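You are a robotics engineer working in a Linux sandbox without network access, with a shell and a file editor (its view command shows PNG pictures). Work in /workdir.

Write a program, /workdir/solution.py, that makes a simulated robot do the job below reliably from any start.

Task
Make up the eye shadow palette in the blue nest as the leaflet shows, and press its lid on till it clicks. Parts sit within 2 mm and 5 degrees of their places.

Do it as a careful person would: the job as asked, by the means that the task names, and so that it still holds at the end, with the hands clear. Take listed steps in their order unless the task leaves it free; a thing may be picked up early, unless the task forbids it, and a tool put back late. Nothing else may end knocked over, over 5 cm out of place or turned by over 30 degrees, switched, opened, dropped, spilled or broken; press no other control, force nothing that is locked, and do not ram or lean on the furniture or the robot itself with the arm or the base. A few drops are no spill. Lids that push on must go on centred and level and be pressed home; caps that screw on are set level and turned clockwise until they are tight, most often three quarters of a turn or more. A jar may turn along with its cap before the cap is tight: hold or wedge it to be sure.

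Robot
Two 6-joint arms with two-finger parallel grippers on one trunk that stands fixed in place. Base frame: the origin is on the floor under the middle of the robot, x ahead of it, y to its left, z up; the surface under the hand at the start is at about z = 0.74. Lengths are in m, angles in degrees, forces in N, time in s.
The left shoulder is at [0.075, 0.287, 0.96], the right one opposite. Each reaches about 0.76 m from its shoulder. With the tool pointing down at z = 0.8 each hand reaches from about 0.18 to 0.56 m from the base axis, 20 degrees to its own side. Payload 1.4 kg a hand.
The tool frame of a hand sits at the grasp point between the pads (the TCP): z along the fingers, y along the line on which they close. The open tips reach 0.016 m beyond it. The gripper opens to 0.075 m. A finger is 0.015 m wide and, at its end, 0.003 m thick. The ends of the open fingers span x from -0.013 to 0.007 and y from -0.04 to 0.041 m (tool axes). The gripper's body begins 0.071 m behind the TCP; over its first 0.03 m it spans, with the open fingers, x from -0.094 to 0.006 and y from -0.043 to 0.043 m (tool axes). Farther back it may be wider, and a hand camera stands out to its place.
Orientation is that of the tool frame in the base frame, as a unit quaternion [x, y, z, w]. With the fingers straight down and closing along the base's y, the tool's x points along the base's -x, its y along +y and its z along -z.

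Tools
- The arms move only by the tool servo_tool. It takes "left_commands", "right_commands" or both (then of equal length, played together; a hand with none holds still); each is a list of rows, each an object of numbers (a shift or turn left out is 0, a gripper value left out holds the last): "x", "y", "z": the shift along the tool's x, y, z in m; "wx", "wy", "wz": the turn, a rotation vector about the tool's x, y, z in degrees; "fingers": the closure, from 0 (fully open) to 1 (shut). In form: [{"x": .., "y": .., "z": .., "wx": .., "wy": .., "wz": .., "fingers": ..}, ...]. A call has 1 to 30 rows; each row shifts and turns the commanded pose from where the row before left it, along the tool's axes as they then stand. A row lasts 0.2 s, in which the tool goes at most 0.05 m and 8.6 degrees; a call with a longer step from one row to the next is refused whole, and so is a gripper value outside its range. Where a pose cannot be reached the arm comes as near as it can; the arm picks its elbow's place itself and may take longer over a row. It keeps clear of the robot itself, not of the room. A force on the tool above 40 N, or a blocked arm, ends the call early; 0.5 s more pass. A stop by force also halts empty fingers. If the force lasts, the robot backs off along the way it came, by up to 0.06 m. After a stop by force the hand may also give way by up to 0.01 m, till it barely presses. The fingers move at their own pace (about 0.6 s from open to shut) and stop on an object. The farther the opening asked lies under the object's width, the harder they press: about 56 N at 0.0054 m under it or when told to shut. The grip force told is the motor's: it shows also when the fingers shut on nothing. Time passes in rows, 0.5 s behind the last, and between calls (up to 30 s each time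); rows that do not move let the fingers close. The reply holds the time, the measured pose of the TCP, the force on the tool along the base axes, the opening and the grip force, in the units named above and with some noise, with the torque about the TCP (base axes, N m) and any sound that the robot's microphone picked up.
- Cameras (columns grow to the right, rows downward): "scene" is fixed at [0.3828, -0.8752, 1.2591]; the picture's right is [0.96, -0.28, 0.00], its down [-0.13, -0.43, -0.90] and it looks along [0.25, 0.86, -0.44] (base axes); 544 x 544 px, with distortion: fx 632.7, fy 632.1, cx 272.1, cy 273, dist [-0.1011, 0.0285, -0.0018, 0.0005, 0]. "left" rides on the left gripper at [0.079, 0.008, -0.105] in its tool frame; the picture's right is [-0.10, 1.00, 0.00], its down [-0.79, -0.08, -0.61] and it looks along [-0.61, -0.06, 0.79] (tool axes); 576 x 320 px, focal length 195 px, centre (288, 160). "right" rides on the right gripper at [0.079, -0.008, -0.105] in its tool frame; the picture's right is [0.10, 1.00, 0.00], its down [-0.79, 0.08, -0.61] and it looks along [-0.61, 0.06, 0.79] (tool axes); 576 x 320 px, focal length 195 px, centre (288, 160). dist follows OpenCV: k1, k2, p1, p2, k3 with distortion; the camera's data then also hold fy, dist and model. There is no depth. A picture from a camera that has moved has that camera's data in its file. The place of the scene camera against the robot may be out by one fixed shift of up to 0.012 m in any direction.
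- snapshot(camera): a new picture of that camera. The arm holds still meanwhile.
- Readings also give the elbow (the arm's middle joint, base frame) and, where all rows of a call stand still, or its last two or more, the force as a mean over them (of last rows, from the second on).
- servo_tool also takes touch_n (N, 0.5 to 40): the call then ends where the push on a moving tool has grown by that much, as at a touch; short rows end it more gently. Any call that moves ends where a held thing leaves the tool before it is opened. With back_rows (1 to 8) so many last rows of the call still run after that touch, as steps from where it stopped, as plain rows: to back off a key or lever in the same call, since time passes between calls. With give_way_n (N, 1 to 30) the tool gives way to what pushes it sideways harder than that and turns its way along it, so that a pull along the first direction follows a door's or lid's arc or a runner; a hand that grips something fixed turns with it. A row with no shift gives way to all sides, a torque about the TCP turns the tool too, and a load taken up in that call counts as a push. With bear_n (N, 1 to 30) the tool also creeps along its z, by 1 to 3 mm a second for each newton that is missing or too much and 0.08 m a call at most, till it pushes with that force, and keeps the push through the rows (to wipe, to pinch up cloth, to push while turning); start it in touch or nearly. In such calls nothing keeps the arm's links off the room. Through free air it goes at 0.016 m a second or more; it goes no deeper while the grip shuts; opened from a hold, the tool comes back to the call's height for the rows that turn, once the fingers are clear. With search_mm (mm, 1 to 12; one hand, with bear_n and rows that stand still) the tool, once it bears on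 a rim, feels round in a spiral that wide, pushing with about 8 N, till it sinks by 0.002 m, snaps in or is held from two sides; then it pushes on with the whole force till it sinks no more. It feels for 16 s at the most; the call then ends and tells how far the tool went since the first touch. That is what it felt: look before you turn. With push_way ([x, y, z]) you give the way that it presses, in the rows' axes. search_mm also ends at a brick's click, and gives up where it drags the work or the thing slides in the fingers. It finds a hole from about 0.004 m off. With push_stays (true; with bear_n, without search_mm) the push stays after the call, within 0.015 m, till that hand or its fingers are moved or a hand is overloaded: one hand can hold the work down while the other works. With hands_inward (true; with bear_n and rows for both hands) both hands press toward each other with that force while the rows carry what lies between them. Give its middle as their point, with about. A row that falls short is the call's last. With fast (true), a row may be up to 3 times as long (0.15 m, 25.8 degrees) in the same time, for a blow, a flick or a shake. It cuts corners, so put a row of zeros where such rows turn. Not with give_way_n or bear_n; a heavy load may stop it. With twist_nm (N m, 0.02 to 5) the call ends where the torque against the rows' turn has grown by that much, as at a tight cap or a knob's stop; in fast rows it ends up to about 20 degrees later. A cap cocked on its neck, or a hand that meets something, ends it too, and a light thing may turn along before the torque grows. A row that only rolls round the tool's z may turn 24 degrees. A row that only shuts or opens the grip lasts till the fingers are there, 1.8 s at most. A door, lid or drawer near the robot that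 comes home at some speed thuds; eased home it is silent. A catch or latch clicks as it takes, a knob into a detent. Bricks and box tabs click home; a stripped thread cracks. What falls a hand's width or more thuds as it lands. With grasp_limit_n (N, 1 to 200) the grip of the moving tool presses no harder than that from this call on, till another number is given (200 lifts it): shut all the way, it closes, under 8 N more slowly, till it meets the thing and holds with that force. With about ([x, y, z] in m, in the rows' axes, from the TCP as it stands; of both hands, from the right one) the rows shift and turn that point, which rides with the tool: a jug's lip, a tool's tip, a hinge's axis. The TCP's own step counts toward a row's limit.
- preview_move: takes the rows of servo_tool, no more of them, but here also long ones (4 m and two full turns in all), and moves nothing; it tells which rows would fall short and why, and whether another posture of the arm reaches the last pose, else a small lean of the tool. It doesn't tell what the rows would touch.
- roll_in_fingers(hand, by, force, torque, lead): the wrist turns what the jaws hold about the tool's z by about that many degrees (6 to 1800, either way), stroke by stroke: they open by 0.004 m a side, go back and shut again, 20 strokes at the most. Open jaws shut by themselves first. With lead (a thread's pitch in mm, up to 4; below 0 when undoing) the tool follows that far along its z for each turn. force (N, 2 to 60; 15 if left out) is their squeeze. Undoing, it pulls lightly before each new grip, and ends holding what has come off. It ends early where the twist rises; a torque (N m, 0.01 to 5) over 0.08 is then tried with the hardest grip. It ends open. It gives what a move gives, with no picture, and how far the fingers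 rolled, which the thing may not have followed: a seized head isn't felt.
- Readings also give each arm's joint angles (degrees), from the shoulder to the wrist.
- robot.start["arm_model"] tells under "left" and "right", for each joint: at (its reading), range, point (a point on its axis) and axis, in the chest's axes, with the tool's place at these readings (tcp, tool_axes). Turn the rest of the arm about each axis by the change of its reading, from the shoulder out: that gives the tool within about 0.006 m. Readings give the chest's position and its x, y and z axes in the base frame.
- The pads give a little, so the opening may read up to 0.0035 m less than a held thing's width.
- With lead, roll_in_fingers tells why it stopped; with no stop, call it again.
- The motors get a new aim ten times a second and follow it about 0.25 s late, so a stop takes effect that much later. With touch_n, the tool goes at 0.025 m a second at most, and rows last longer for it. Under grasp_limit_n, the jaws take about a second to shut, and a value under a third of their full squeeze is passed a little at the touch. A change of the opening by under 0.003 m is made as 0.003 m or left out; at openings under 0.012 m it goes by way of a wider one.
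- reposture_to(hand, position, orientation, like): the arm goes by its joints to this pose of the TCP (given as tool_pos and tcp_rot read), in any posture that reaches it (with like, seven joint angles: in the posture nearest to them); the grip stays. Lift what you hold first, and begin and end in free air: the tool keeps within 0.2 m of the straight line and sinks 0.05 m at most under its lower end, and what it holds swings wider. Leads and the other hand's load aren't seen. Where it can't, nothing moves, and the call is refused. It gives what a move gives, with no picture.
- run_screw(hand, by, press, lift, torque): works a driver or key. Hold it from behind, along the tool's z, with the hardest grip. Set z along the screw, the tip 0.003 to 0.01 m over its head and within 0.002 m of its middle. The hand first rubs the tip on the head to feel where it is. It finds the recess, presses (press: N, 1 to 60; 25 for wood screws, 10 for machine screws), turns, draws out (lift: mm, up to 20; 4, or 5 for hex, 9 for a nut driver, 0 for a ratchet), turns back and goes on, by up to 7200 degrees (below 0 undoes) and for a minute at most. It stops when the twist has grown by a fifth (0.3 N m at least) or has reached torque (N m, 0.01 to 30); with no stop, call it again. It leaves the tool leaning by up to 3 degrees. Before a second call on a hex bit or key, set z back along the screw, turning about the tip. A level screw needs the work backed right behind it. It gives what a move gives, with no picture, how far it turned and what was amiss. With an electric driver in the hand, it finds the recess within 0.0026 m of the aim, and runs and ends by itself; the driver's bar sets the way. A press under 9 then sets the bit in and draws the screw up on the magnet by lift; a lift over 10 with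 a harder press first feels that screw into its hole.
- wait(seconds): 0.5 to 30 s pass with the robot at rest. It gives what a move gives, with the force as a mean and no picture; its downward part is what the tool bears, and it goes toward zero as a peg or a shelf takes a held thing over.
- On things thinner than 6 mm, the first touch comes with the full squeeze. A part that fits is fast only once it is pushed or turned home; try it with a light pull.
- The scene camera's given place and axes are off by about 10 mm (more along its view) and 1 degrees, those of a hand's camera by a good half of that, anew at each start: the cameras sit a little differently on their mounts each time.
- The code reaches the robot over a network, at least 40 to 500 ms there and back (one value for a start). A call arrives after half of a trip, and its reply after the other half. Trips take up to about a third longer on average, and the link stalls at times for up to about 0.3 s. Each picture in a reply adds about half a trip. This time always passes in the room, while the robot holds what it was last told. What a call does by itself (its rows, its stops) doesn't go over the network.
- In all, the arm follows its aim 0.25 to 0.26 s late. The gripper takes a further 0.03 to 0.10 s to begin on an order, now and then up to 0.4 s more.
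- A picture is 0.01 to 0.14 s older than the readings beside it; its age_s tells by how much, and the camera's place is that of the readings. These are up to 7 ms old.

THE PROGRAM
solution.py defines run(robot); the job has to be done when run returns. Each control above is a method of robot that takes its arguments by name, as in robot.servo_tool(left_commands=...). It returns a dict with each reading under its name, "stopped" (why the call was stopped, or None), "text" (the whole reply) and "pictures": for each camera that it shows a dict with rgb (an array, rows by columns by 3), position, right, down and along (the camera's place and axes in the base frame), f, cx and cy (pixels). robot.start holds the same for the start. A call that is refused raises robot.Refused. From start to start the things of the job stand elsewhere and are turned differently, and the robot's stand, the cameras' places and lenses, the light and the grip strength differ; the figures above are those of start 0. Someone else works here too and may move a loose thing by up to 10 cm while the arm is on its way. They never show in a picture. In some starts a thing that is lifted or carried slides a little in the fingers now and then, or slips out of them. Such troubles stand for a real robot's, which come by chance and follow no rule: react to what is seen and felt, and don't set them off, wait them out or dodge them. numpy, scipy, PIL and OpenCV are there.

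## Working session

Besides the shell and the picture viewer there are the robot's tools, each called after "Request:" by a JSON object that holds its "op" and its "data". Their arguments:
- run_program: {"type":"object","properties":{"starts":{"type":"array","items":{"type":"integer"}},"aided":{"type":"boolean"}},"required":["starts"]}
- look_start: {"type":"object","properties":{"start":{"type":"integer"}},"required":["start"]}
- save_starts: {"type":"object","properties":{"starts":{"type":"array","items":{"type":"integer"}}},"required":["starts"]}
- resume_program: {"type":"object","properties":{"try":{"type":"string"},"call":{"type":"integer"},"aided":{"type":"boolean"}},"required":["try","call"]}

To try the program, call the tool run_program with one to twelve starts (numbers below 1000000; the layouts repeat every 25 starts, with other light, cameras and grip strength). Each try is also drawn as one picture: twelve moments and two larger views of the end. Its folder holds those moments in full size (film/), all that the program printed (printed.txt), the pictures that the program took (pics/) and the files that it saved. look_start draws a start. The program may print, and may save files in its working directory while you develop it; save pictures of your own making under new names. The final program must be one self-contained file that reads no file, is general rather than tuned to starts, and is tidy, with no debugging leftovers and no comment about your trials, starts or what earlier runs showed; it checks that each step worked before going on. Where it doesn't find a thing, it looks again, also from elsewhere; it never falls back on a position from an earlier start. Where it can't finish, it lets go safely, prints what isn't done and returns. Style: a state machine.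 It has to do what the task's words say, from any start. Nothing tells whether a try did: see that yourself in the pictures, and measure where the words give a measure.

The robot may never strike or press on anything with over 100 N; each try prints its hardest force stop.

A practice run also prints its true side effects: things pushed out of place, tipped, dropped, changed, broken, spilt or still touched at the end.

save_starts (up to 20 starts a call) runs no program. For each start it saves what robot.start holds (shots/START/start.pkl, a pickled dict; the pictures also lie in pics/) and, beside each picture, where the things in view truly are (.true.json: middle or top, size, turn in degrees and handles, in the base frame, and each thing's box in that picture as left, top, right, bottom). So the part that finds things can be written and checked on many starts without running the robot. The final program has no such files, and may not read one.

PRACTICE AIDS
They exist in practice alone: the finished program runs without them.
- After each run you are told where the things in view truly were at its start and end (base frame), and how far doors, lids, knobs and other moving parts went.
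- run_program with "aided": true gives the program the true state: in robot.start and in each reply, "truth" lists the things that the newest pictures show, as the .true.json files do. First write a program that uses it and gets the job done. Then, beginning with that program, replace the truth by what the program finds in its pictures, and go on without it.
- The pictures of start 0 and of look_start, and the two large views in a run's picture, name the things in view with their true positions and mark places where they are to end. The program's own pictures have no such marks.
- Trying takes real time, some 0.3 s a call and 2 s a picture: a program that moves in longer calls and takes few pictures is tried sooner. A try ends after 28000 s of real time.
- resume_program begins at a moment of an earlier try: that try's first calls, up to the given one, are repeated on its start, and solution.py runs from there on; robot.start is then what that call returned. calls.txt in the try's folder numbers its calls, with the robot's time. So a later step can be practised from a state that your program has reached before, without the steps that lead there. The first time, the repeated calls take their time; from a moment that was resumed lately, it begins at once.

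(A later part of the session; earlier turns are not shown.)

```bash
cd /workdir; cat src/a_geometry.py src/b_arm_model.py src/c_fit.py
```

```text
import collections
import functools
import itertools
import re

import cv2
import numpy as np
from scipy.spatial.transform import Rotation

# ---------------------------------------------------------------- poses (4 x 4; mm and degrees)


def pose(at=(0, 0, 0), turn=None):
    T = np.eye(4)
    T[:3, 3] = at
    if turn is not None:
        T[:3, :3] = turn
    return T


def shift(x=0.0, y=0.0, z=0.0):
    return pose((x, y, z))


def _turn(i, j, degrees):
    c, s = np.cos(np.radians(degrees)), np.sin(np.radians(degrees))
    T = np.eye(4)
    T[i, i], T[i, j], T[j, i], T[j, j] = c, -s, s, c
    return T


def rx(degrees):
    return _turn(1, 2, degrees)


def ry(degrees):
    return _turn(2, 0, degrees)


def rz(degrees):
    return _turn(0, 1, degrees)


def inv(T):
    return pose(-T[:3, :3].T @ T[:3, 3], T[:3, :3].T)


def carry(T, points):
    return np.asarray(points, float) @ T[:3, :3].T + T[:3, 3]


def from_vector(v):
    """Pose of a shift v[:3] and a rotation vector v[3:]."""
    return pose(v[:3], Rotation.from_rotvec(np.radians(v[3:])).as_matrix())


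def to_vector(T):
    return np.r_[T[:3, 3], np.degrees(Rotation.from_matrix(T[:3, :3]).as_rotvec())]


def gap(A, B):
    """Where B lies in A's frame, as a vector."""
    return to_vector(inv(A) @ B)


def yaw_of(T):
    return np.degrees(np.arctan2(T[1, 0], T[0, 0]))


def tilt_of(T):
    return np.degrees(np.arccos(np.clip(T[2, 2], -1, 1)))


def flat(x, y, z, yaw):
    return shift(x, y, z) @ rz(yaw)


def levelled(T):
    return flat(*T[:3, 3], yaw_of(T))


def wrap(degrees, period=360.0):
    return (degrees + period / 2) % period - period / 2


def norm(v):
    return float(np.linalg.norm(v))


def spread(*sigmas):
    return np.diag(np.square(np.asarray(sigmas, float)))


def transfer(T):
    """Maps a small motion of a frame to that of the frame at T within it."""
    R, (x, y, z) = T[:3, :3], np.radians(T[:3, 3])
    A = np.zeros((6, 6))
    A[:3, :3] = A[3:, 3:] = R.T
    A[:3, 3:] = -R.T @ np.array([[0, -z, y], [z, 0, -x], [-y, x, 0]])
    return A


def moved_spread(cov, T):
    A = transfer(T)
    return A @ cov @ A.T


def rectangle(w, h, x=0.0, y=0.0, z=0.0):
    return np.array([[x - w / 2, y - h / 2, z], [x + w / 2, y - h / 2, z],
                     [x + w / 2, y + h / 2, z], [x - w / 2, y + h / 2, z]])


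def overlap(corners, others):
    """Whether two convex outlines meet, as seen from above."""
    return cv2.intersectConvexConvex(np.float32(corners[:, :2]), np.float32(others[:, :2]))[0] > 0


def block(w, h, depth, x=0.0, y=0.0, z=0.0):
    return np.vstack([rectangle(w, h, x, y, z), rectangle(w, h, x, y, z - depth)])

# ---------------------------------------------------------------- the arms' kinematics

SIDE = {"left": 1, "right": -1}
DOWN = pose(turn=np.diag([-1.0, 1.0, -1.0]))
WRIST_TO_TCP = shift(44.0, 0, 166.3)
UPPER_ARM, FOREARM = 264.0, norm((245.0, 60.0))
FOREARM_BEND = np.degrees(np.arctan2(60.0, 245.0))
JOINT_LOW = np.array([-148.0, -88, 21, -88, -88, -118])
JOINT_HIGH = np.array([148.0, 118, 175, 88, 88, 118])


def shoulder(side):
    return np.array([60.0, 300.0 * SIDE[side], 960.0])


def forward(side, q):
    elbow = pose(shoulder(side)) @ rz(q[0]) @ shift(x=20) @ ry(q[1]) @ shift(z=UPPER_ARM)
    wrist = elbow @ ry(q[2] - 90) @ shift(245, 0, 60) @ ry(q[3] - 90) @ shift(z=-74)
    return wrist @ rx(q[4]) @ rz(q[5]) @ DOWN @ WRIST_TO_TCP


def joints_for(side, T, least_elbow=FOREARM_BEND):
    """The joint angles for a tool pose; where it is too far away, those that reach out toward it."""
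    wrist = (T @ inv(WRIST_TO_TCP))[:3, 3] - shoulder(side)
    base = np.degrees(np.arctan2(wrist[1], wrist[0]))
    R = rz(-base) @ T @ DOWN
    pitch, sway, roll = np.degrees([np.arctan2(R[0, 2], R[2, 2]), np.arcsin(np.clip(-R[1, 2], -1, 1)),
                                    np.arctan2(R[1, 0], R[1, 1])])
    x = np.hypot(*wrist[:2]) - 20 + 74 * np.sin(np.radians(pitch))
    z = wrist[2] + 74 * np.cos(np.radians(pitch))
    cosine = np.clip((x * x + z * z - UPPER_ARM ** 2 - FOREARM ** 2) / (2 * UPPER_ARM * FOREARM), -1, 1)
    bend = max(np.arccos(cosine), np.radians(least_elbow - FOREARM_BEND))
    upper = np.degrees(np.arctan2(x, z) - np.arctan2(FOREARM * np.sin(bend), UPPER_ARM + FOREARM * np.cos(bend)))
    elbow = np.degrees(bend) + FOREARM_BEND
    return np.array([base, upper, elbow, pitch + 180 - upper - elbow, sway, roll])


def jacobian(side, q):
    """The tool's motion in its own frame for one degree of each joint."""
    T = forward(side, q)
    return np.array([gap(T, forward(side, q + 0.01 * e)) * 100 for e in np.eye(6)]).T


def leeway(q):
    """How many degrees the joint nearest to its limit has left, or how many mm of reach, whichever is less."""
    reach, longest = (UPPER_ARM + FOREARM) * np.cos(np.radians(np.array([q[2], JOINT_LOW[2]]) - FOREARM_BEND) / 2)
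    return float(min(np.minimum(q - JOINT_LOW, JOINT_HIGH - q).min(), longest - reach))


def trunk_gap(tool):
    """How far the gripper and the wrist stay from the robot's trunk."""
    return float((carry(tool, [(-46, 0, -62), (40, 0, -167)])[:, 0] - (253, 209)).min() + max(tool[2, 3] - 760, 0) / 4)


def sweep(side, q0, q1):
    """Joint angles that carry the tool round the shoulder, at an even height and tilt."""
    ends = []
    for q in (q0, q1):
        T, heading = forward(side, q), q[0] + q[5]
        x, y, z = T[:3, 3] - shoulder(side)
        ends.append((np.array([np.degrees(np.arctan2(y, x)), np.hypot(x, y), z, heading]), pose(turn=(rz(-heading) @ T)[:3, :3])))
    (start, tilt), (end, last_tilt) = ends
    count = int(np.ceil(max(np.abs(q1 - q0).max() / 6, 1)))
    path = []
    for share in np.arange(1, count) / count:
        bearing, radius, z, heading = start + share * (end - start)
        turn = rz(heading - bearing) @ tilt @ from_vector(share * gap(tilt, last_tilt))
        nearer = (joints_for(side, pose(shoulder(side)) @ rz(bearing) @ shift(r, 0, z) @ turn) for r in np.arange(radius, 150, -5))
        path.append(next((q for q in nearer if q[2] > min(q0[2], q1[2], 35) - 1), q0 + share * (q1 - q0)))
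    return [np.clip(q, JOINT_LOW, JOINT_HIGH) for q in path] + [q1]
# ---------------------------------------------------------------- fitting edge models to pictures


class View:
    """A picture with its lens, and a mask of what hides the things looked for.

    Its layers are red, green, blue, and a faint reddish tint that tells the case's rim from its reflections.
    """

    def __init__(self, picture, balance=1.0):
        self.rgb = (picture["rgb"] * balance).astype(np.float32)
        self.layers = np.dstack([self.rgb, np.clip(self.rgb @ np.float32([2, -1, -1]), -12, 12)])
        self.f = float(picture["f"])
        self.centre = np.array([picture["cx"], picture["cy"]], float) - 0.5
        self.hidden = np.zeros(self.rgb.shape[:2], np.uint8)

    def project(self, points):
        return points[..., :2] / np.maximum(points[..., 2:], 1.0) * self.f + self.centre

    def cover(self, shapes, margin=2, base=None):
        """The mask with convex shapes (corner points in the camera's frame) added."""
        mask = np.zeros_like(self.hidden)
        for points in shapes:
            hull = cv2.convexHull(np.round(self.project(points) * 8).astype(np.int32))
            cv2.fillConvexPoly(mask, hull, 1, shift=3)
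        if margin:
            mask = cv2.dilate(mask, cv2.getStructuringElement(cv2.MORPH_ELLIPSE, (2 * margin + 1,) * 2))
        return mask | (self.hidden if base is None else base)

    def shows(self, uv, mask, border=3):
        h, w = mask.shape
        inside = (uv[..., 0] > border) & (uv[..., 0] < w - 1 - border) & (uv[..., 1] > border) & (uv[..., 1] < h - 1 - border)
        u = np.clip(np.round(uv[..., 0]).astype(int), 0, w - 1)
        v = np.clip(np.round(uv[..., 1]).astype(int), 0, h - 1)
        return inside & (mask[v, u] == 0)

    def sample(self, uv, method):
        grid = uv.reshape(uv.shape[0], -1, 2).astype(np.float32)
        out = cv2.remap(self.layers, grid[..., 0], grid[..., 1], method, borderMode=cv2.BORDER_REPLICATE)
        return out.reshape(uv.shape[:-1] + (4,))

    def colours(self, uv):
        return self.sample(uv, cv2.INTER_LINEAR)[..., :3]


class Trace:
    """Points along a model's edges at one pose, with the steps in colour found across them.

    An edge is (start, end, weights): weights . layers rises by about 1 or more from its right
    side to its left side, as seen from the camera.
    """

    STEP = 0.5

    def __init__(self, view, model, T, mask):
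        edges = model(inv(T)[:3, 3])
        a, b, weights = (np.array([e[i] for e in edges], float) for i in range(3))
        length = np.linalg.norm(view.project(carry(T, b)) - view.project(carry(T, a)), axis=1)
        length = np.clip(length, 1.0, 600.0)
        count = np.clip((length - 3) / 2.5, length > 3.5, 60).astype(int)
        edge = np.repeat(np.arange(len(edges)), count)
        rank = np.arange(len(edge)) - np.repeat(np.cumsum(count) - count, count)
        trim = np.minimum(1.5 / length[edge], 0.5)
        share = trim + (1 - 2 * trim) * (rank + 0.5) / count[edge]
        X = a[edge] + share[:, None] * (b - a)[edge]
        P = carry(T, X)
        uv = view.project(P)
        along = view.project(carry(T, X + 1e-3 * (b - a)[edge])) - uv
        keep = view.shows(uv, mask) & (P[:, 2] > 20)
        self.view, self.mask = view, mask
        self.edge, self.weights, X, P, self.uv, along = (v[keep] for v in (edge, weights[edge], X, P, uv, along))
        self.fellows = np.bincount(self.edge)[self.edge]
        self.along = along / np.linalg.norm(along, axis=1, keepdims=True)
        self.normal = np.c_[self.along[:, 1], -self.along[:, 0]]
        slope = np.c_[self.normal, -(self.normal * P[:, :2]).sum(1) / P[:, 2]] * (view.f / P[:, 2:])
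        slope = slope @ T[:3, :3]
        self.jacobian = np.c_[slope, np.radians(np.cross(X, slope))]

    def steps(self, reach):
        """Offsets across the edges, and the height of the step that peaks at each (else 0)."""
        s = np.arange(-reach - 1.25, reach + 1.3, self.STEP)
        line = self.uv[:, None] + s[None, :, None] * self.normal[:, None]
        band = line[:, :, None] + np.array([-1.0, 0.0, 1.0])[:, None] * self.along[:, None, None]
        level = np.einsum("nstc,nc->ns", self.view.sample(band, cv2.INTER_CUBIC), self.weights) / 3
        rise = level[:, 3:] - level[:, :-3]
        before, here, after = rise[:, :-2], rise[:, 1:-1], rise[:, 2:]
        offset = (s[3:] + s[:-3])[1:-1] / 2
        peak = (here >= before) & (here > after) & (here > 0.35)
        peak &= self.view.shows(self.uv[:, None] + offset[None, :, None] * self.normal[:, None], self.mask, 1)
        fine = 0.5 * (before - after) / np.minimum(before - 2 * here + after, -1e-6)
        return offset + self.STEP * np.clip(fine, -1, 1), np.where(peak, here, 0.0)

    def nearest(self, reach):
        offset, height = self.steps(reach)
        best = (np.sqrt(height) * np.exp(-0.5 * (offset / reach) ** 2)).argmax(1)
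        rows = np.arange(len(best))
        return offset[rows, best], np.minimum(height[rows, best], 1.0)

    def likeliest(self, cov, rng):
        """The change of pose, within the spread cov, that brings most points onto steps."""
        sigma = np.sqrt(np.einsum("ni,ij,nj->n", self.jacobian, cov, self.jacobian))
        reach = float(np.ceil(np.clip(3 * np.percentile(sigma, 85), 3, 36)))
        rows = np.arange(len(sigma))[::max(1, len(sigma) // 220)]
        height = np.minimum(self.steps(reach)[1][rows], 1.0).astype(np.float32)
        say = self.fellows[rows] ** -0.5 / np.sum(self.fellows[rows] ** -0.5)
        J, information = self.jacobian[rows], np.linalg.inv(cov)
        root = np.linalg.cholesky(cov)
        pool = np.zeros((1, 6))
        scatter, blur = root * 1.2, max(1.0, reach / 7)
        for _ in range(6):
            near = height.copy()
            for k in range(1, int(2.5 * blur / self.STEP) + 1):
                fade = np.exp(-0.5 * (k * self.STEP / blur) ** 2)
                np.maximum(near[:, k:], fade * height[:, :-k], out=near[:, k:])
                np.maximum(near[:, :-k], fade * height[:, k:], out=near[:, :-k])
            near -= near.mean(1, keepdims=True)
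            near[:, 0] = near[:, -1] = 0
            trials = np.vstack([pool, pool[rng.integers(len(pool), size=1500)] + rng.normal(size=(1500, 6)) @ scatter.T])
            cell = np.clip(np.round((trials @ J.T + reach) / self.STEP).astype(int), 0, near.shape[1] - 1)
            score = near[np.arange(len(rows)), cell] @ say - 0.006 * np.einsum("ni,ij,nj->n", trials, information, trials)
            pool = trials[np.argsort(-score)[:40]]
            blur = max(0.8, blur * 0.7)
            scatter = np.linalg.cholesky(np.linalg.inv(information / 0.5 + J.T @ J / len(J) / (0.5 * blur ** 2)))
        return pool[0]


class Fit:
    """A fitted pose T in the camera's frame, and the share and count of the edge points that agree.

    What the picture alone says of a change d from the guess costs d.information.d / 2 - pull.d.
    """

    def __init__(self, T, cov, share=0.0, count=0, information=None, pull=None):
        self.T, self.cov, self.share, self.count = T, cov, share, count
        self.information, self.pull = information, pull

    def good(self, share=0.6, count=20):
        return self.share >= share and self.count >= count


def fit(view, model, guess, cov, mask=None, head_start=np.eye(4)):
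    """Refines the pose guess (camera frame; spread cov in the model's frame) against the picture."""
    mask = view.hidden if mask is None else mask
    information, T = np.linalg.inv(cov), guess @ head_start
    rng = np.random.default_rng(0)
    for scale in (1.0, 0.1):
        trace = Trace(view, model, T, mask)
        if len(trace.uv) < 6:
            return Fit(guess, cov)
        T = T @ from_vector(trace.likeliest(cov * scale, rng))
    for reach, softness in ((2.5, 1.0), (2.0, 0.6), (1.5, 0.45), (1.5, 0.4)):
        trace = Trace(view, model, T, mask)
        if len(trace.uv) < 6:
            return Fit(guess, cov)
        offset, height = trace.nearest(reach)
        J, change, drift = trace.jacobian, np.zeros(6), gap(guess, T)
        trust = height / (0.3 ** 2 + trace.fellows * 0.12 ** 2)
        for _ in range(5):
            weight = trust / (1 + ((offset - J @ change) / softness) ** 2) ** 2
            H = information + (J.T * weight) @ J
            change = np.linalg.solve(H, J.T @ (weight * offset) - information @ drift)
        T = T @ from_vector(change)
    agree = (np.abs(offset - J @ change) < 0.8) & (height > 0.5)
    share = float(np.average(agree, weights=trace.fellows ** -0.5))
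    return Fit(T, np.linalg.inv(H), share, int(agree.sum()), H - information, H @ gap(guess, T))
```

```bash
cd /workdir; cat src/d_models.py src/e_world.py src/f_arm.py
```

```text
# ---------------------------------------------------------------- what the things look like
# Every thing's frame sits in the middle of its top, with x along its length and z up.
# A model gives the edges that show from a place of the eye in that frame.

BRIGHT, BLUISH, MAROON = np.array([[1 / 3, 1 / 3, 1 / 3, 0], [-1, 0, 1, 0], [0, 0, 0, 1]])
SHADES = {"cream": (237, 221, 198), "pink": (229, 155, 169), "gold": (230, 172, 74),
          "brown": (149, 96, 69), "purple": (127, 88, 169), "green": (108, 172, 122)}
COLUMNS = {shade: 26.0 * (k - 2.5) for k, shade in enumerate(SHADES)}
POCKET_Y, STRIP_Y, WELL_Y, GROOVE_Y = 7.9, -38.7, 6.95, -15.65


def outline(corners, weights):
    """Edges round a polygon whose corners run anticlockwise; weights rise toward its inside."""
    return [(corners[k - 1], corners[k], weights) for k in range(len(corners))]


def faces_eye(a, b, eye):
    return (b[1] - a[1]) * (eye[0] - a[0]) - (b[0] - a[0]) * (eye[1] - a[1]) > 0


def far_edges(corners, eye, weights):
    return [e for e in outline(corners, weights) if not faces_eye(e[0], e[1], eye)]


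def near_edges(corners, eye, weights):
    return [e for e in outline(corners, weights) if faces_eye(e[0], e[1], eye)]


def nest_model(eye):
    edges = far_edges(rectangle(220, 110), eye, BLUISH / 30) + near_edges(rectangle(220, 110), eye, BRIGHT / 14)
    edges += near_edges(rectangle(220, 110, z=-14.5), eye, BLUISH / 20)
    edges += far_edges(rectangle(171.7, 57.7, y=POCKET_Y), eye, -BRIGHT / 14)
    edges += outline(rectangle(162.8, 21.45, y=STRIP_Y), np.array([0.6, 0.4, 0, 0]) / 40)
    for shade, x in COLUMNS.items():
        step = np.r_[np.array(SHADES[shade]) - 243.0, 0]
        edges += outline(rectangle(20.8, 15.85, x, STRIP_Y), 3.5 * step / (step @ step))
    return edges


def case_model(eye):
    edges = far_edges(rectangle(169.8, 55.7), eye, -BRIGHT / 25)
    if norm(eye) > 240:
        return edges + near_edges(rectangle(169.8, 55.7, z=-8.9), eye, -BRIGHT / 25) + far_edges(rectangle(164.2, 50.1), eye, -BRIGHT / 12)
    return edges + outline(rectangle(164.2, 50.1), -BRIGHT / 12) + near_edges(rectangle(169.2, 55.1), eye, MAROON / 7)


def insert_model(eye):
    edges = outline(rectangle(162.55, 48.65), BRIGHT / 25)
    for recess in [(22.4, 27.3, x, WELL_Y) for x in COLUMNS.values()] + [(92.1, 9.5, 0, GROOVE_Y)]:
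        edges += far_edges(rectangle(*recess), eye, -BRIGHT / 20)
    return edges


def lid_model(eye):
    return outline(rectangle(170, 55.8), -BLUISH / 30) + outline(rectangle(163.1, 48.9), BLUISH / 30)


def pan_model(shade):
    brightness = np.mean(SHADES[shade])
    tint = np.r_[np.array(SHADES[shade]) - brightness, 0]
    bleed = (brightness - 150) / 80
    top = rectangle(19.8 + bleed, 24.8 + bleed)
    weights = tint / norm(tint) * min(4.5 / norm(tint), 0.09)
    return lambda eye: far_edges(top, eye, weights) + near_edges(top - (0, 0, 0.35), eye, weights)


def applicator_model(eye):
    edges = []
    for x0, x1, width, weights in ((-29.1, 29.1, 7.0, -BRIGHT / 25), (30, 41.3, 7.6, -BLUISH / 25), (-41.3, -30, 7.6, -BLUISH / 25)):
        for a, b in (((x0, -width / 2), (x1, -width / 2)), ((x1, width / 2), (x0, width / 2))):
            z = -4.85 if faces_eye(a, b, eye) else -0.8
            edges.append(((*a, z), (*b, z), weights))
    for end in (1, -1):
        z = -4.1 if end * eye[0] > 44.35 else -0.7
        edges.append(((end * 44.35, -end * 2.6, z), (end * 44.35, end * 2.6, z), -BLUISH / 25))
        edges.append(((end * 29.1, end * 3, -0.3), (end * 29.1, -end * 3, -0.3), -BLUISH / 25))
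    return edges


def ramp(value, zero, one):
    return np.clip((value - zero) / (one - zero), 0, 1)


def warmth(rgb):
    return (rgb[..., 0] - rgb[..., 2]) / (rgb[..., 0] + rgb[..., 2] + 20)


def like_sponge(rgb):
    return ramp(warmth(rgb), 0.02, 0.09) * ramp(rgb.mean(-1), 90, 140)


def hue_chroma_level(rgb):
    x, y = rgb[..., 0] - (rgb[..., 1] + rgb[..., 2]) / 2, 0.866 * (rgb[..., 1] - rgb[..., 2])
    return np.degrees(np.arctan2(y, x)), np.log(np.hypot(x, y) + 1), np.log(np.abs(rgb.mean(-1)) + 1)


def likeness_to(shade):
    def likeness(rgb):
        hue, chroma, level = (a - b for a, b in zip(hue_chroma_level(rgb), hue_chroma_level(np.array(SHADES[shade], float))))
        return np.exp(-0.5 * ((wrap(hue) / (15 if shade == "cream" else 10)) ** 2 + (chroma / 0.35) ** 2 + (level / 0.45) ** 2))
    return likeness


class Kind:
    """A kind of thing: its looks, where it is laid out, where it belongs and how it is taken.

    likeness tells from 0 to 1 how much a colour is like the thing's; stand is the height of its top as it is
    laid out; seat is its pose on its host, sink how deep it goes into the host, and bite how far the
    fingertips reach below its top. A thin part shifted by border rests on the rim beside its seat.
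    """

    def __init__(self, size, model, likeness, stand, host=None, seat=None, sink=0.0, bite=0.0, reversible=True):
        self.length, self.width, self.height = size
        self.model, self.likeness, self.stand = model, likeness, stand
        self.host, self.seat, self.sink, self.bite = host, seat, sink, bite
        self.turns = (0, 180) if reversible else (0,)
        self.corners = block(*size)
        self.small, self.thin = self.length < 30, self.height < 8
        self.border = (0, 15.5 if self.small else -6.3 if self.thin else 0, 0)


KINDS = {
    "nest": Kind((220, 110, 16), nest_model, lambda rgb: ramp(warmth(rgb), -0.15, -0.26), 756, reversible=False),
    "case": Kind((170, 56, 10), case_model, lambda rgb: ramp(rgb.mean(-1), 110, 60), 762, "nest", shift(0, POCKET_Y, 6), 4, 5.3),
    "insert": Kind((162.6, 48.6, 10), insert_model, lambda rgb: ramp(rgb.mean(-1), 165, 225), 762, "case", shift(z=4.2), 5.8, 5.3, False),
    **{shade: Kind((21, 26, 7), pan_model(shade), likeness_to(shade), 760, "insert", shift(x, WELL_Y, 3.5), 3.5, 4.0)
       for shade, x in COLUMNS.items()},
    "applicator": Kind((89, 7, 7), applicator_model, lambda rgb: ramp(rgb.mean(-1), 120, 70), 759.7, "insert", shift(0, GROOVE_Y, 3.5), 3.5, 4.8),
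    "lid": Kind((170, 56, 10.7), lid_model, lambda rgb: ramp(warmth(rgb), 0.06, 0.22), 762.7, "case", shift(z=10.7), 4.2, 5.5),
}
PARTS = list(KINDS)[1:]
APPLICATOR_MARKS = [(KINDS["applicator"].likeness, 54, 7, 0), (like_sponge, 11, 7, 37), (like_sponge, 11, 7, -37)]
TABLE, TRAY_FLOOR, PALETTE_TOP = 740.0, 744.0, 769.0

# The hand: its camera, and the outline of a finger by which the camera's true place is found.
MOUNTS = {"left": shift(79.4, 7.9, -104.7) @ rz(95.61) @ rx(-37.74),
          "right": shift(79.4, -7.9, -104.7) @ rz(84.39) @ rx(-37.74)}
FINGER_BACK = np.array([(5.1, 2.66, 15.3), (5.3, 4.38, 5.0), (5.1, 6.65, -7.1), (5.6, 7.54, -13.15), (5.5, 14.29, -29.0), (5.6, 21.78, -47.0)])
FINGER_FACE = np.array([(3.0, 0.2, 15.1), (-6.3, 0.3, 15.3), (-10.95, 0.2, 9.1), (-18.0, 0.2, 1.25), (-32.0, 1.14, -14.15), (-44.0, 1.9, -27.65)])
TIP = shift(z=15.8)
WIDEST = 75.0


def fingers_model(opening):
    edges = []
    for side in (1, -1):
        back, face = (p * (1, side, 1) + (0, side * opening / 2, 0) for p in (FINGER_BACK, FINGER_FACE))
        edges += [(a, b, side * BRIGHT / 25) for a, b in zip(back, back[1:])]
        edges += [(a, b, -side * BRIGHT / 25) for a, b in zip(face, face[1:])]
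    return lambda eye: edges


def gripper_shapes(opening):
    """Convex pieces of the fingers and the gripper's body, in the tool's frame."""
    tip = [(5, 0, 16), (5, 2.7, 16), (-6.5, 0, 16), (5.5, 7.6, -13), (5, 0, -13), (-31, 0, -13)]
    root = [(5.5, 7.6, -13), (5, 0, -13), (-31, 0, -13), (5.5, 23, -49), (5.5, 27, -62), (5, 0, -62), (-70, 2, -58)]
    shapes = [np.array(piece) * (1, side, 1) + (0, side * opening / 2, 0) for side in (1, -1) for piece in (tip, root)]
    return shapes + [block(100, opening + 56, 40, x=-44, z=-68)]

# ---------------------------------------------------------------- where everything is

JOINT_ERROR = spread(1.5, 1.5, 2.0, 2.5, 2.5, 3.5)
POSTURE_ERROR = spread(1.3, 1.3, 1.3, 0.3, 0.3, 0.3)
SLACK = spread(0.25, 0.25, 0.25, 0.08, 0.08, 0.08)


def along_ray(T, sigma):
    """A spread, in the frame T of a thing before the camera, along the line of sight."""
    ray = np.r_[T[:3, :3].T @ T[:3, 3] / norm(T[:3, 3]), 0, 0, 0]
    return sigma ** 2 * np.outer(ray, ray)


def evidence(kind, found):
    """What a fit tells, allowing for a small thing's outline being a poor guide to its distance and tilt."""
    if kind.small:
        doubt = along_ray(found.T, 4 * (norm(found.T[:3, 3]) / 140) ** 2) + spread(0.2, 0.2, 0.2, 6, 6, 1)
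    elif kind.thin:
        doubt = along_ray(found.T, 1.5) + spread(0.2, 0.3, 0.2, 20, 1, 0.5)
    else:
        doubt = along_ray(found.T, 0.4) + spread(0.1, 0.1, 0.1, 0.05, 0.05, 0.05)
    soften = np.linalg.inv(np.eye(6) + found.information @ doubt)
    return soften @ found.information, soften @ found.pull


class World:
    """A Kalman filter over the errors of the arms' readings and the poses of the things.

    An arm has an offset in each joint, and a further error of its tool that changes with its posture.
    A thing that lies in the nest is kept in the nest's frame, any other in the base frame.
    """

    def __init__(self):
        keys = [(side, what) for side in SIDE for what in ("joints", "tool")] + list(KINDS)
        self.slot = {key: slice(6 * k, 6 * k + 6) for k, key in enumerate(keys)}
        self.cov = np.zeros((6 * len(keys),) * 2)
        self.errors = {key: np.zeros(6) for key in keys[:4]}
        self.poses, self.nested = {}, set()
        for side in SIDE:
            self.loosen((side, "joints"), JOINT_ERROR)
            self.loosen((side, "tool"), POSTURE_ERROR)

    def tool(self, side, q):
        return forward(side, q + self.errors[side, "joints"]) @ from_vector(self.errors[side, "tool"])

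    def joints(self, side, tool):
        """The readings at which the tool truly has this pose."""
        offsets = self.errors[side, "joints"]
        return joints_for(side, tool @ inv(from_vector(self.errors[side, "tool"])), JOINT_LOW[2] + offsets[2]) - offsets

    def knows(self, name):
        return name in self.poses and (name not in self.nested or "nest" in self.poses)

    def pose(self, name):
        return self.poses["nest"] @ self.poses[name] if name in self.nested else self.poses[name]

    def seat(self, name):
        return self.pose(KINDS[name].host) @ KINDS[name].seat

    def over_nest(self, name, T):
        """Whether the part, at this pose, would be over some of the nest."""
        outlines = carry(T, KINDS[name].corners), carry(self.poses["nest"], KINDS["nest"].corners)
        return overlap(*(corners[:4] for corners in outlines))

    def spread_of(self, name):
        return self.cov[self.slot[name], self.slot[name]]

    def loosen(self, key, cov, keep=1.0):
        slot = self.slot[key]
        self.cov[slot] *= keep
        self.cov[:, slot] *= keep
        self.cov[slot, slot] += cov

    def put(self, name, T, cov, nested=False):
        self.forget(name)
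        self.loosen(name, cov)
        self.poses[name] = inv(self.poses["nest"]) @ T if nested else T
        if nested:
            self.nested.add(name)

    def forget(self, name):
        self.loosen(name, 0, keep=0)
        self.poses.pop(name, None)
        self.nested.discard(name)

    def arm_moved(self, side, degrees):
        keep = np.exp(-degrees / 60)
        self.errors[side, "tool"] *= keep
        self.loosen((side, "tool"), (1 - keep ** 2) * POSTURE_ERROR + min(degrees, 1) * SLACK, keep)

    def sensitivity(self, side, q, name):
        """How the thing's pose, as that hand sees it, changes with the filter's state."""
        H = np.zeros((6, len(self.cov)))
        H[:, self.slot[name]] = np.eye(6)
        if name in self.nested:
            H[:, self.slot["nest"]] = transfer(self.poses[name])
        by_tool = -transfer(inv(self.tool(side, q)) @ self.pose(name))
        H[:, self.slot[side, "tool"]] = by_tool
        H[:, self.slot[side, "joints"]] = by_tool @ jacobian(side, q + self.errors[side, "joints"])
        return H

    def update(self, H, information, pull):
        gain = self.cov @ H.T @ np.linalg.inv(np.eye(6) + information @ H @ self.cov @ H.T)
        change = gain @ pull
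        self.cov -= gain @ information @ H @ self.cov
        self.cov = (self.cov + self.cov.T) / 2
        for key in self.errors:
            self.errors[key] += change[self.slot[key]]
        for name in self.poses:
            self.poses[name] = self.poses[name] @ from_vector(change[self.slot[name]])

    def pin(self, name, T, cov):
        """Takes it as known that the thing lies at T, within the spread cov."""
        H = np.zeros((6, len(self.cov)))
        H[:, self.slot[name]] = np.eye(6)
        information = np.linalg.inv(cov)
        self.update(H, information, information @ gap(self.pose(name), T))

    def off_seat(self, name, T):
        """A pose of the part in the frame of its seat, whichever way round it may go in."""
        return min((inv(self.seat(name)) @ T @ rz(turn) for turn in KINDS[name].turns), key=lambda off: abs(yaw_of(off)))

# ---------------------------------------------------------------- moving an arm

SIDESTEP = np.array([0.3, 0, 0, 0, 0.6, 0.6])
RUN_UP, OVERTRAVEL = 16.0, 9.0
TRAVEL_HEIGHT = 797.0


class Stuck(Exception):
    """The job cannot go on."""


class Arm:
    """Moves one hand to true poses, and takes its pictures."""

    def __init__(self, robot, world, side):
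        self.robot, self.world, self.side = robot, world, side
        self.mount, self.balance = MOUNTS[side], np.ones(3)
        self.q = self.reply = self.opening = self.load = None
        self.calibrated = self.clicked = False
        self.read(robot.start)
        self.anchor()

    @property
    def tool(self):
        return self.world.tool(self.side, self.q)

    @property
    def aim(self):
        """The pose last asked for."""
        return self.world.tool(self.side, self.command - self.lag)

    @property
    def camera(self):
        return self.tool @ self.mount

    def lowest_tip(self, tool):
        return carry(tool @ TIP, rectangle(11.5, self.opening + 3, x=-0.7))[:, 2].min()

    def read(self, reply):
        turn = Rotation.from_quat(reply[self.side + "_tcp_rot"]).as_matrix()
        q = joints_for(self.side, pose(1000 * np.array(reply[self.side + "_tool_pos"]), turn))
        if self.q is not None:
            self.world.arm_moved(self.side, norm(q - self.q))
        self.q, self.reply, self.opening = q, reply, 1000 * reply[self.side + "_gripper_width"]
        self.clicked |= bool(re.search(r"heard:.*(snap|click)", reply.get("text", "")))

    def anchor(self):
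        """Takes the commanded pose to be where the arm stands."""
        self.command, self.lag, self.descents = self.q, np.zeros(6), 0

    def send(self, rows, **options):
        """Plays rows; tells whether all of them ran."""
        for k in range(0, len(rows), 30):
            self.read(self.robot.servo_tool(**{self.side + "_commands": rows[k:k + 30]}, **options))
            if self.reply["stopped"] or "out of reach" in self.reply["text"]:
                self.anchor()
                return False
        return True

    def rows_to(self, q, step):
        """The rows that take the commanded pose to these joint angles, plus the arm's lag."""
        command = np.clip(np.clip(q, JOINT_LOW, JOINT_HIGH) + self.lag, JOINT_LOW - 1, JOINT_HIGH + 1)
        for count in itertools.count(1):
            poses = [forward(self.side, c) for c in np.linspace(self.command, command, count + 1)]
            moves = [gap(A, B) for A, B in zip(poses, poses[1:])]
            if all(norm(move[:3]) <= step and norm(move[3:]) <= 7.5 for move in moves):
                break
        self.command = command
        return [dict(zip(("x", "y", "z", "wx", "wy", "wz"), (move * (0.001, 0.001, 0.001, 1, 1, 1)).tolist())) for move in moves]

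    def follow(self, path, step=30.0, opening=None):
        """Goes through joint angles, at so many mm a row, and comes to rest."""
        rows = [row for q, size in zip(path, np.broadcast_to(step, len(path))) for row in self.rows_to(q, size)]
        if opening is not None:
            rows[0]["fingers"] = 1 - min(opening / WIDEST, 1)
        return self.send(rows + [{}, {}])

    def joints(self, target):
        return self.world.joints(self.side, target)

    def go(self, *targets, step=8.0, opening=None):
        """Short, straight moves."""
        return self.follow([self.joints(T) for T in targets], step, opening)

    def lower(self, target):
        """Comes down to a pose in free air with every joint turning the same way each time, and learns the lag."""
        goal = np.clip(self.joints(target), JOINT_LOW, JOINT_HIGH)
        if self.follow([self.joints(shift(z=RUN_UP) @ target) + SIDESTEP, self.joints(shift(z=6) @ target), goal], (8, 4, 3)):
            self.descents += 1
            self.lag = self.lag + max(0.9 / self.descents, 0.4) * np.clip(goal - self.q, -2, 2)

    def land(self, contact, overtravel=OVERTRAVEL):
        """Comes down in the same way onto something, and bears on it lightly."""
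        above, near, beyond = (self.joints(shift(z=z) @ contact) for z in (RUN_UP, 4, -overtravel))
        return self.follow([above + SIDESTEP, near, beyond], (8, 4, 2.5))

    def press_till_click(self):
        """Presses along the fingers, harder until there is a click, and draws back."""
        for force in (14, 22, 30, 30):
            if self.clicked or not self.send([{}] * 14, bear_n=force):
                break
        pressed = self.tool[2, 3]
        for _ in range(5):
            if self.tool[2, 3] < pressed + 20:
                self.send([{"z": -0.005}] * 6 + [{}, {}])
        self.anchor()

    def travel(self, target, step=30.0, opening=None):
        """Goes up to a safe height, across, and down to the target."""
        def raised(T):
            return shift(z=max(0.0, TRAVEL_HEIGHT - (T @ TIP)[2, 3])) @ T

        move, self.descents = gap(self.tool, target), 0
        if norm((target - self.tool)[:2, 3]) < 15 and norm(move[3:]) < 8:
            return self.go(target, step=15, opening=opening)
        up, over, end = (np.clip(self.joints(T), JOINT_LOW, JOINT_HIGH) for T in (raised(self.tool), raised(target), target))
        path = [up, up] if norm(up - self.q) > 0.3 else []
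        path += sweep(self.side, up, over) + ([over, end] if norm(end - over) > 0.3 else [])
        return self.follow(path, step, opening)

    def set_fingers(self, opening):
        return self.send([{"fingers": 1 - min(opening / WIDEST, 1)}, {}])

    def grips(self, span):
        """Whether the shut fingers are held apart by something of about this width."""
        self.read(self.robot.wait(seconds=0.5))
        return span - 3 < self.opening < span + 3 and self.reply[self.side + "_grasp_force"] > 4

    def look(self):
        view = View(self.robot.snapshot(camera=self.side)["pictures"][self.side], self.balance)
        view.hidden = view.cover([carry(inv(self.mount), shape) for shape in gripper_shapes(self.opening)])
        return view

    def calibrate(self, view):
        """Finds the camera's place from the fingers' outline and its colour cast from the table."""
        guess = inv(MOUNTS[self.side])
        found = fit(view, fingers_model(self.opening), guess, moved_spread(spread(4, 4, 7, 0.4, 0.4, 0.4), guess), 0 * view.hidden)
        if not found.good(0.8, 60):
            return False
        self.mount = inv(found.T)
        colours, shown = from_above(view, self.camera, TABLE, view.hidden)
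        plain = colours[shown & (np.abs(warmth(colours)) < 0.15)]
        table = np.median(plain[plain.sum(1) >= np.median(plain.sum(1))], axis=0)
        self.balance, self.calibrated = self.balance * 195 / table, True
        return True
```

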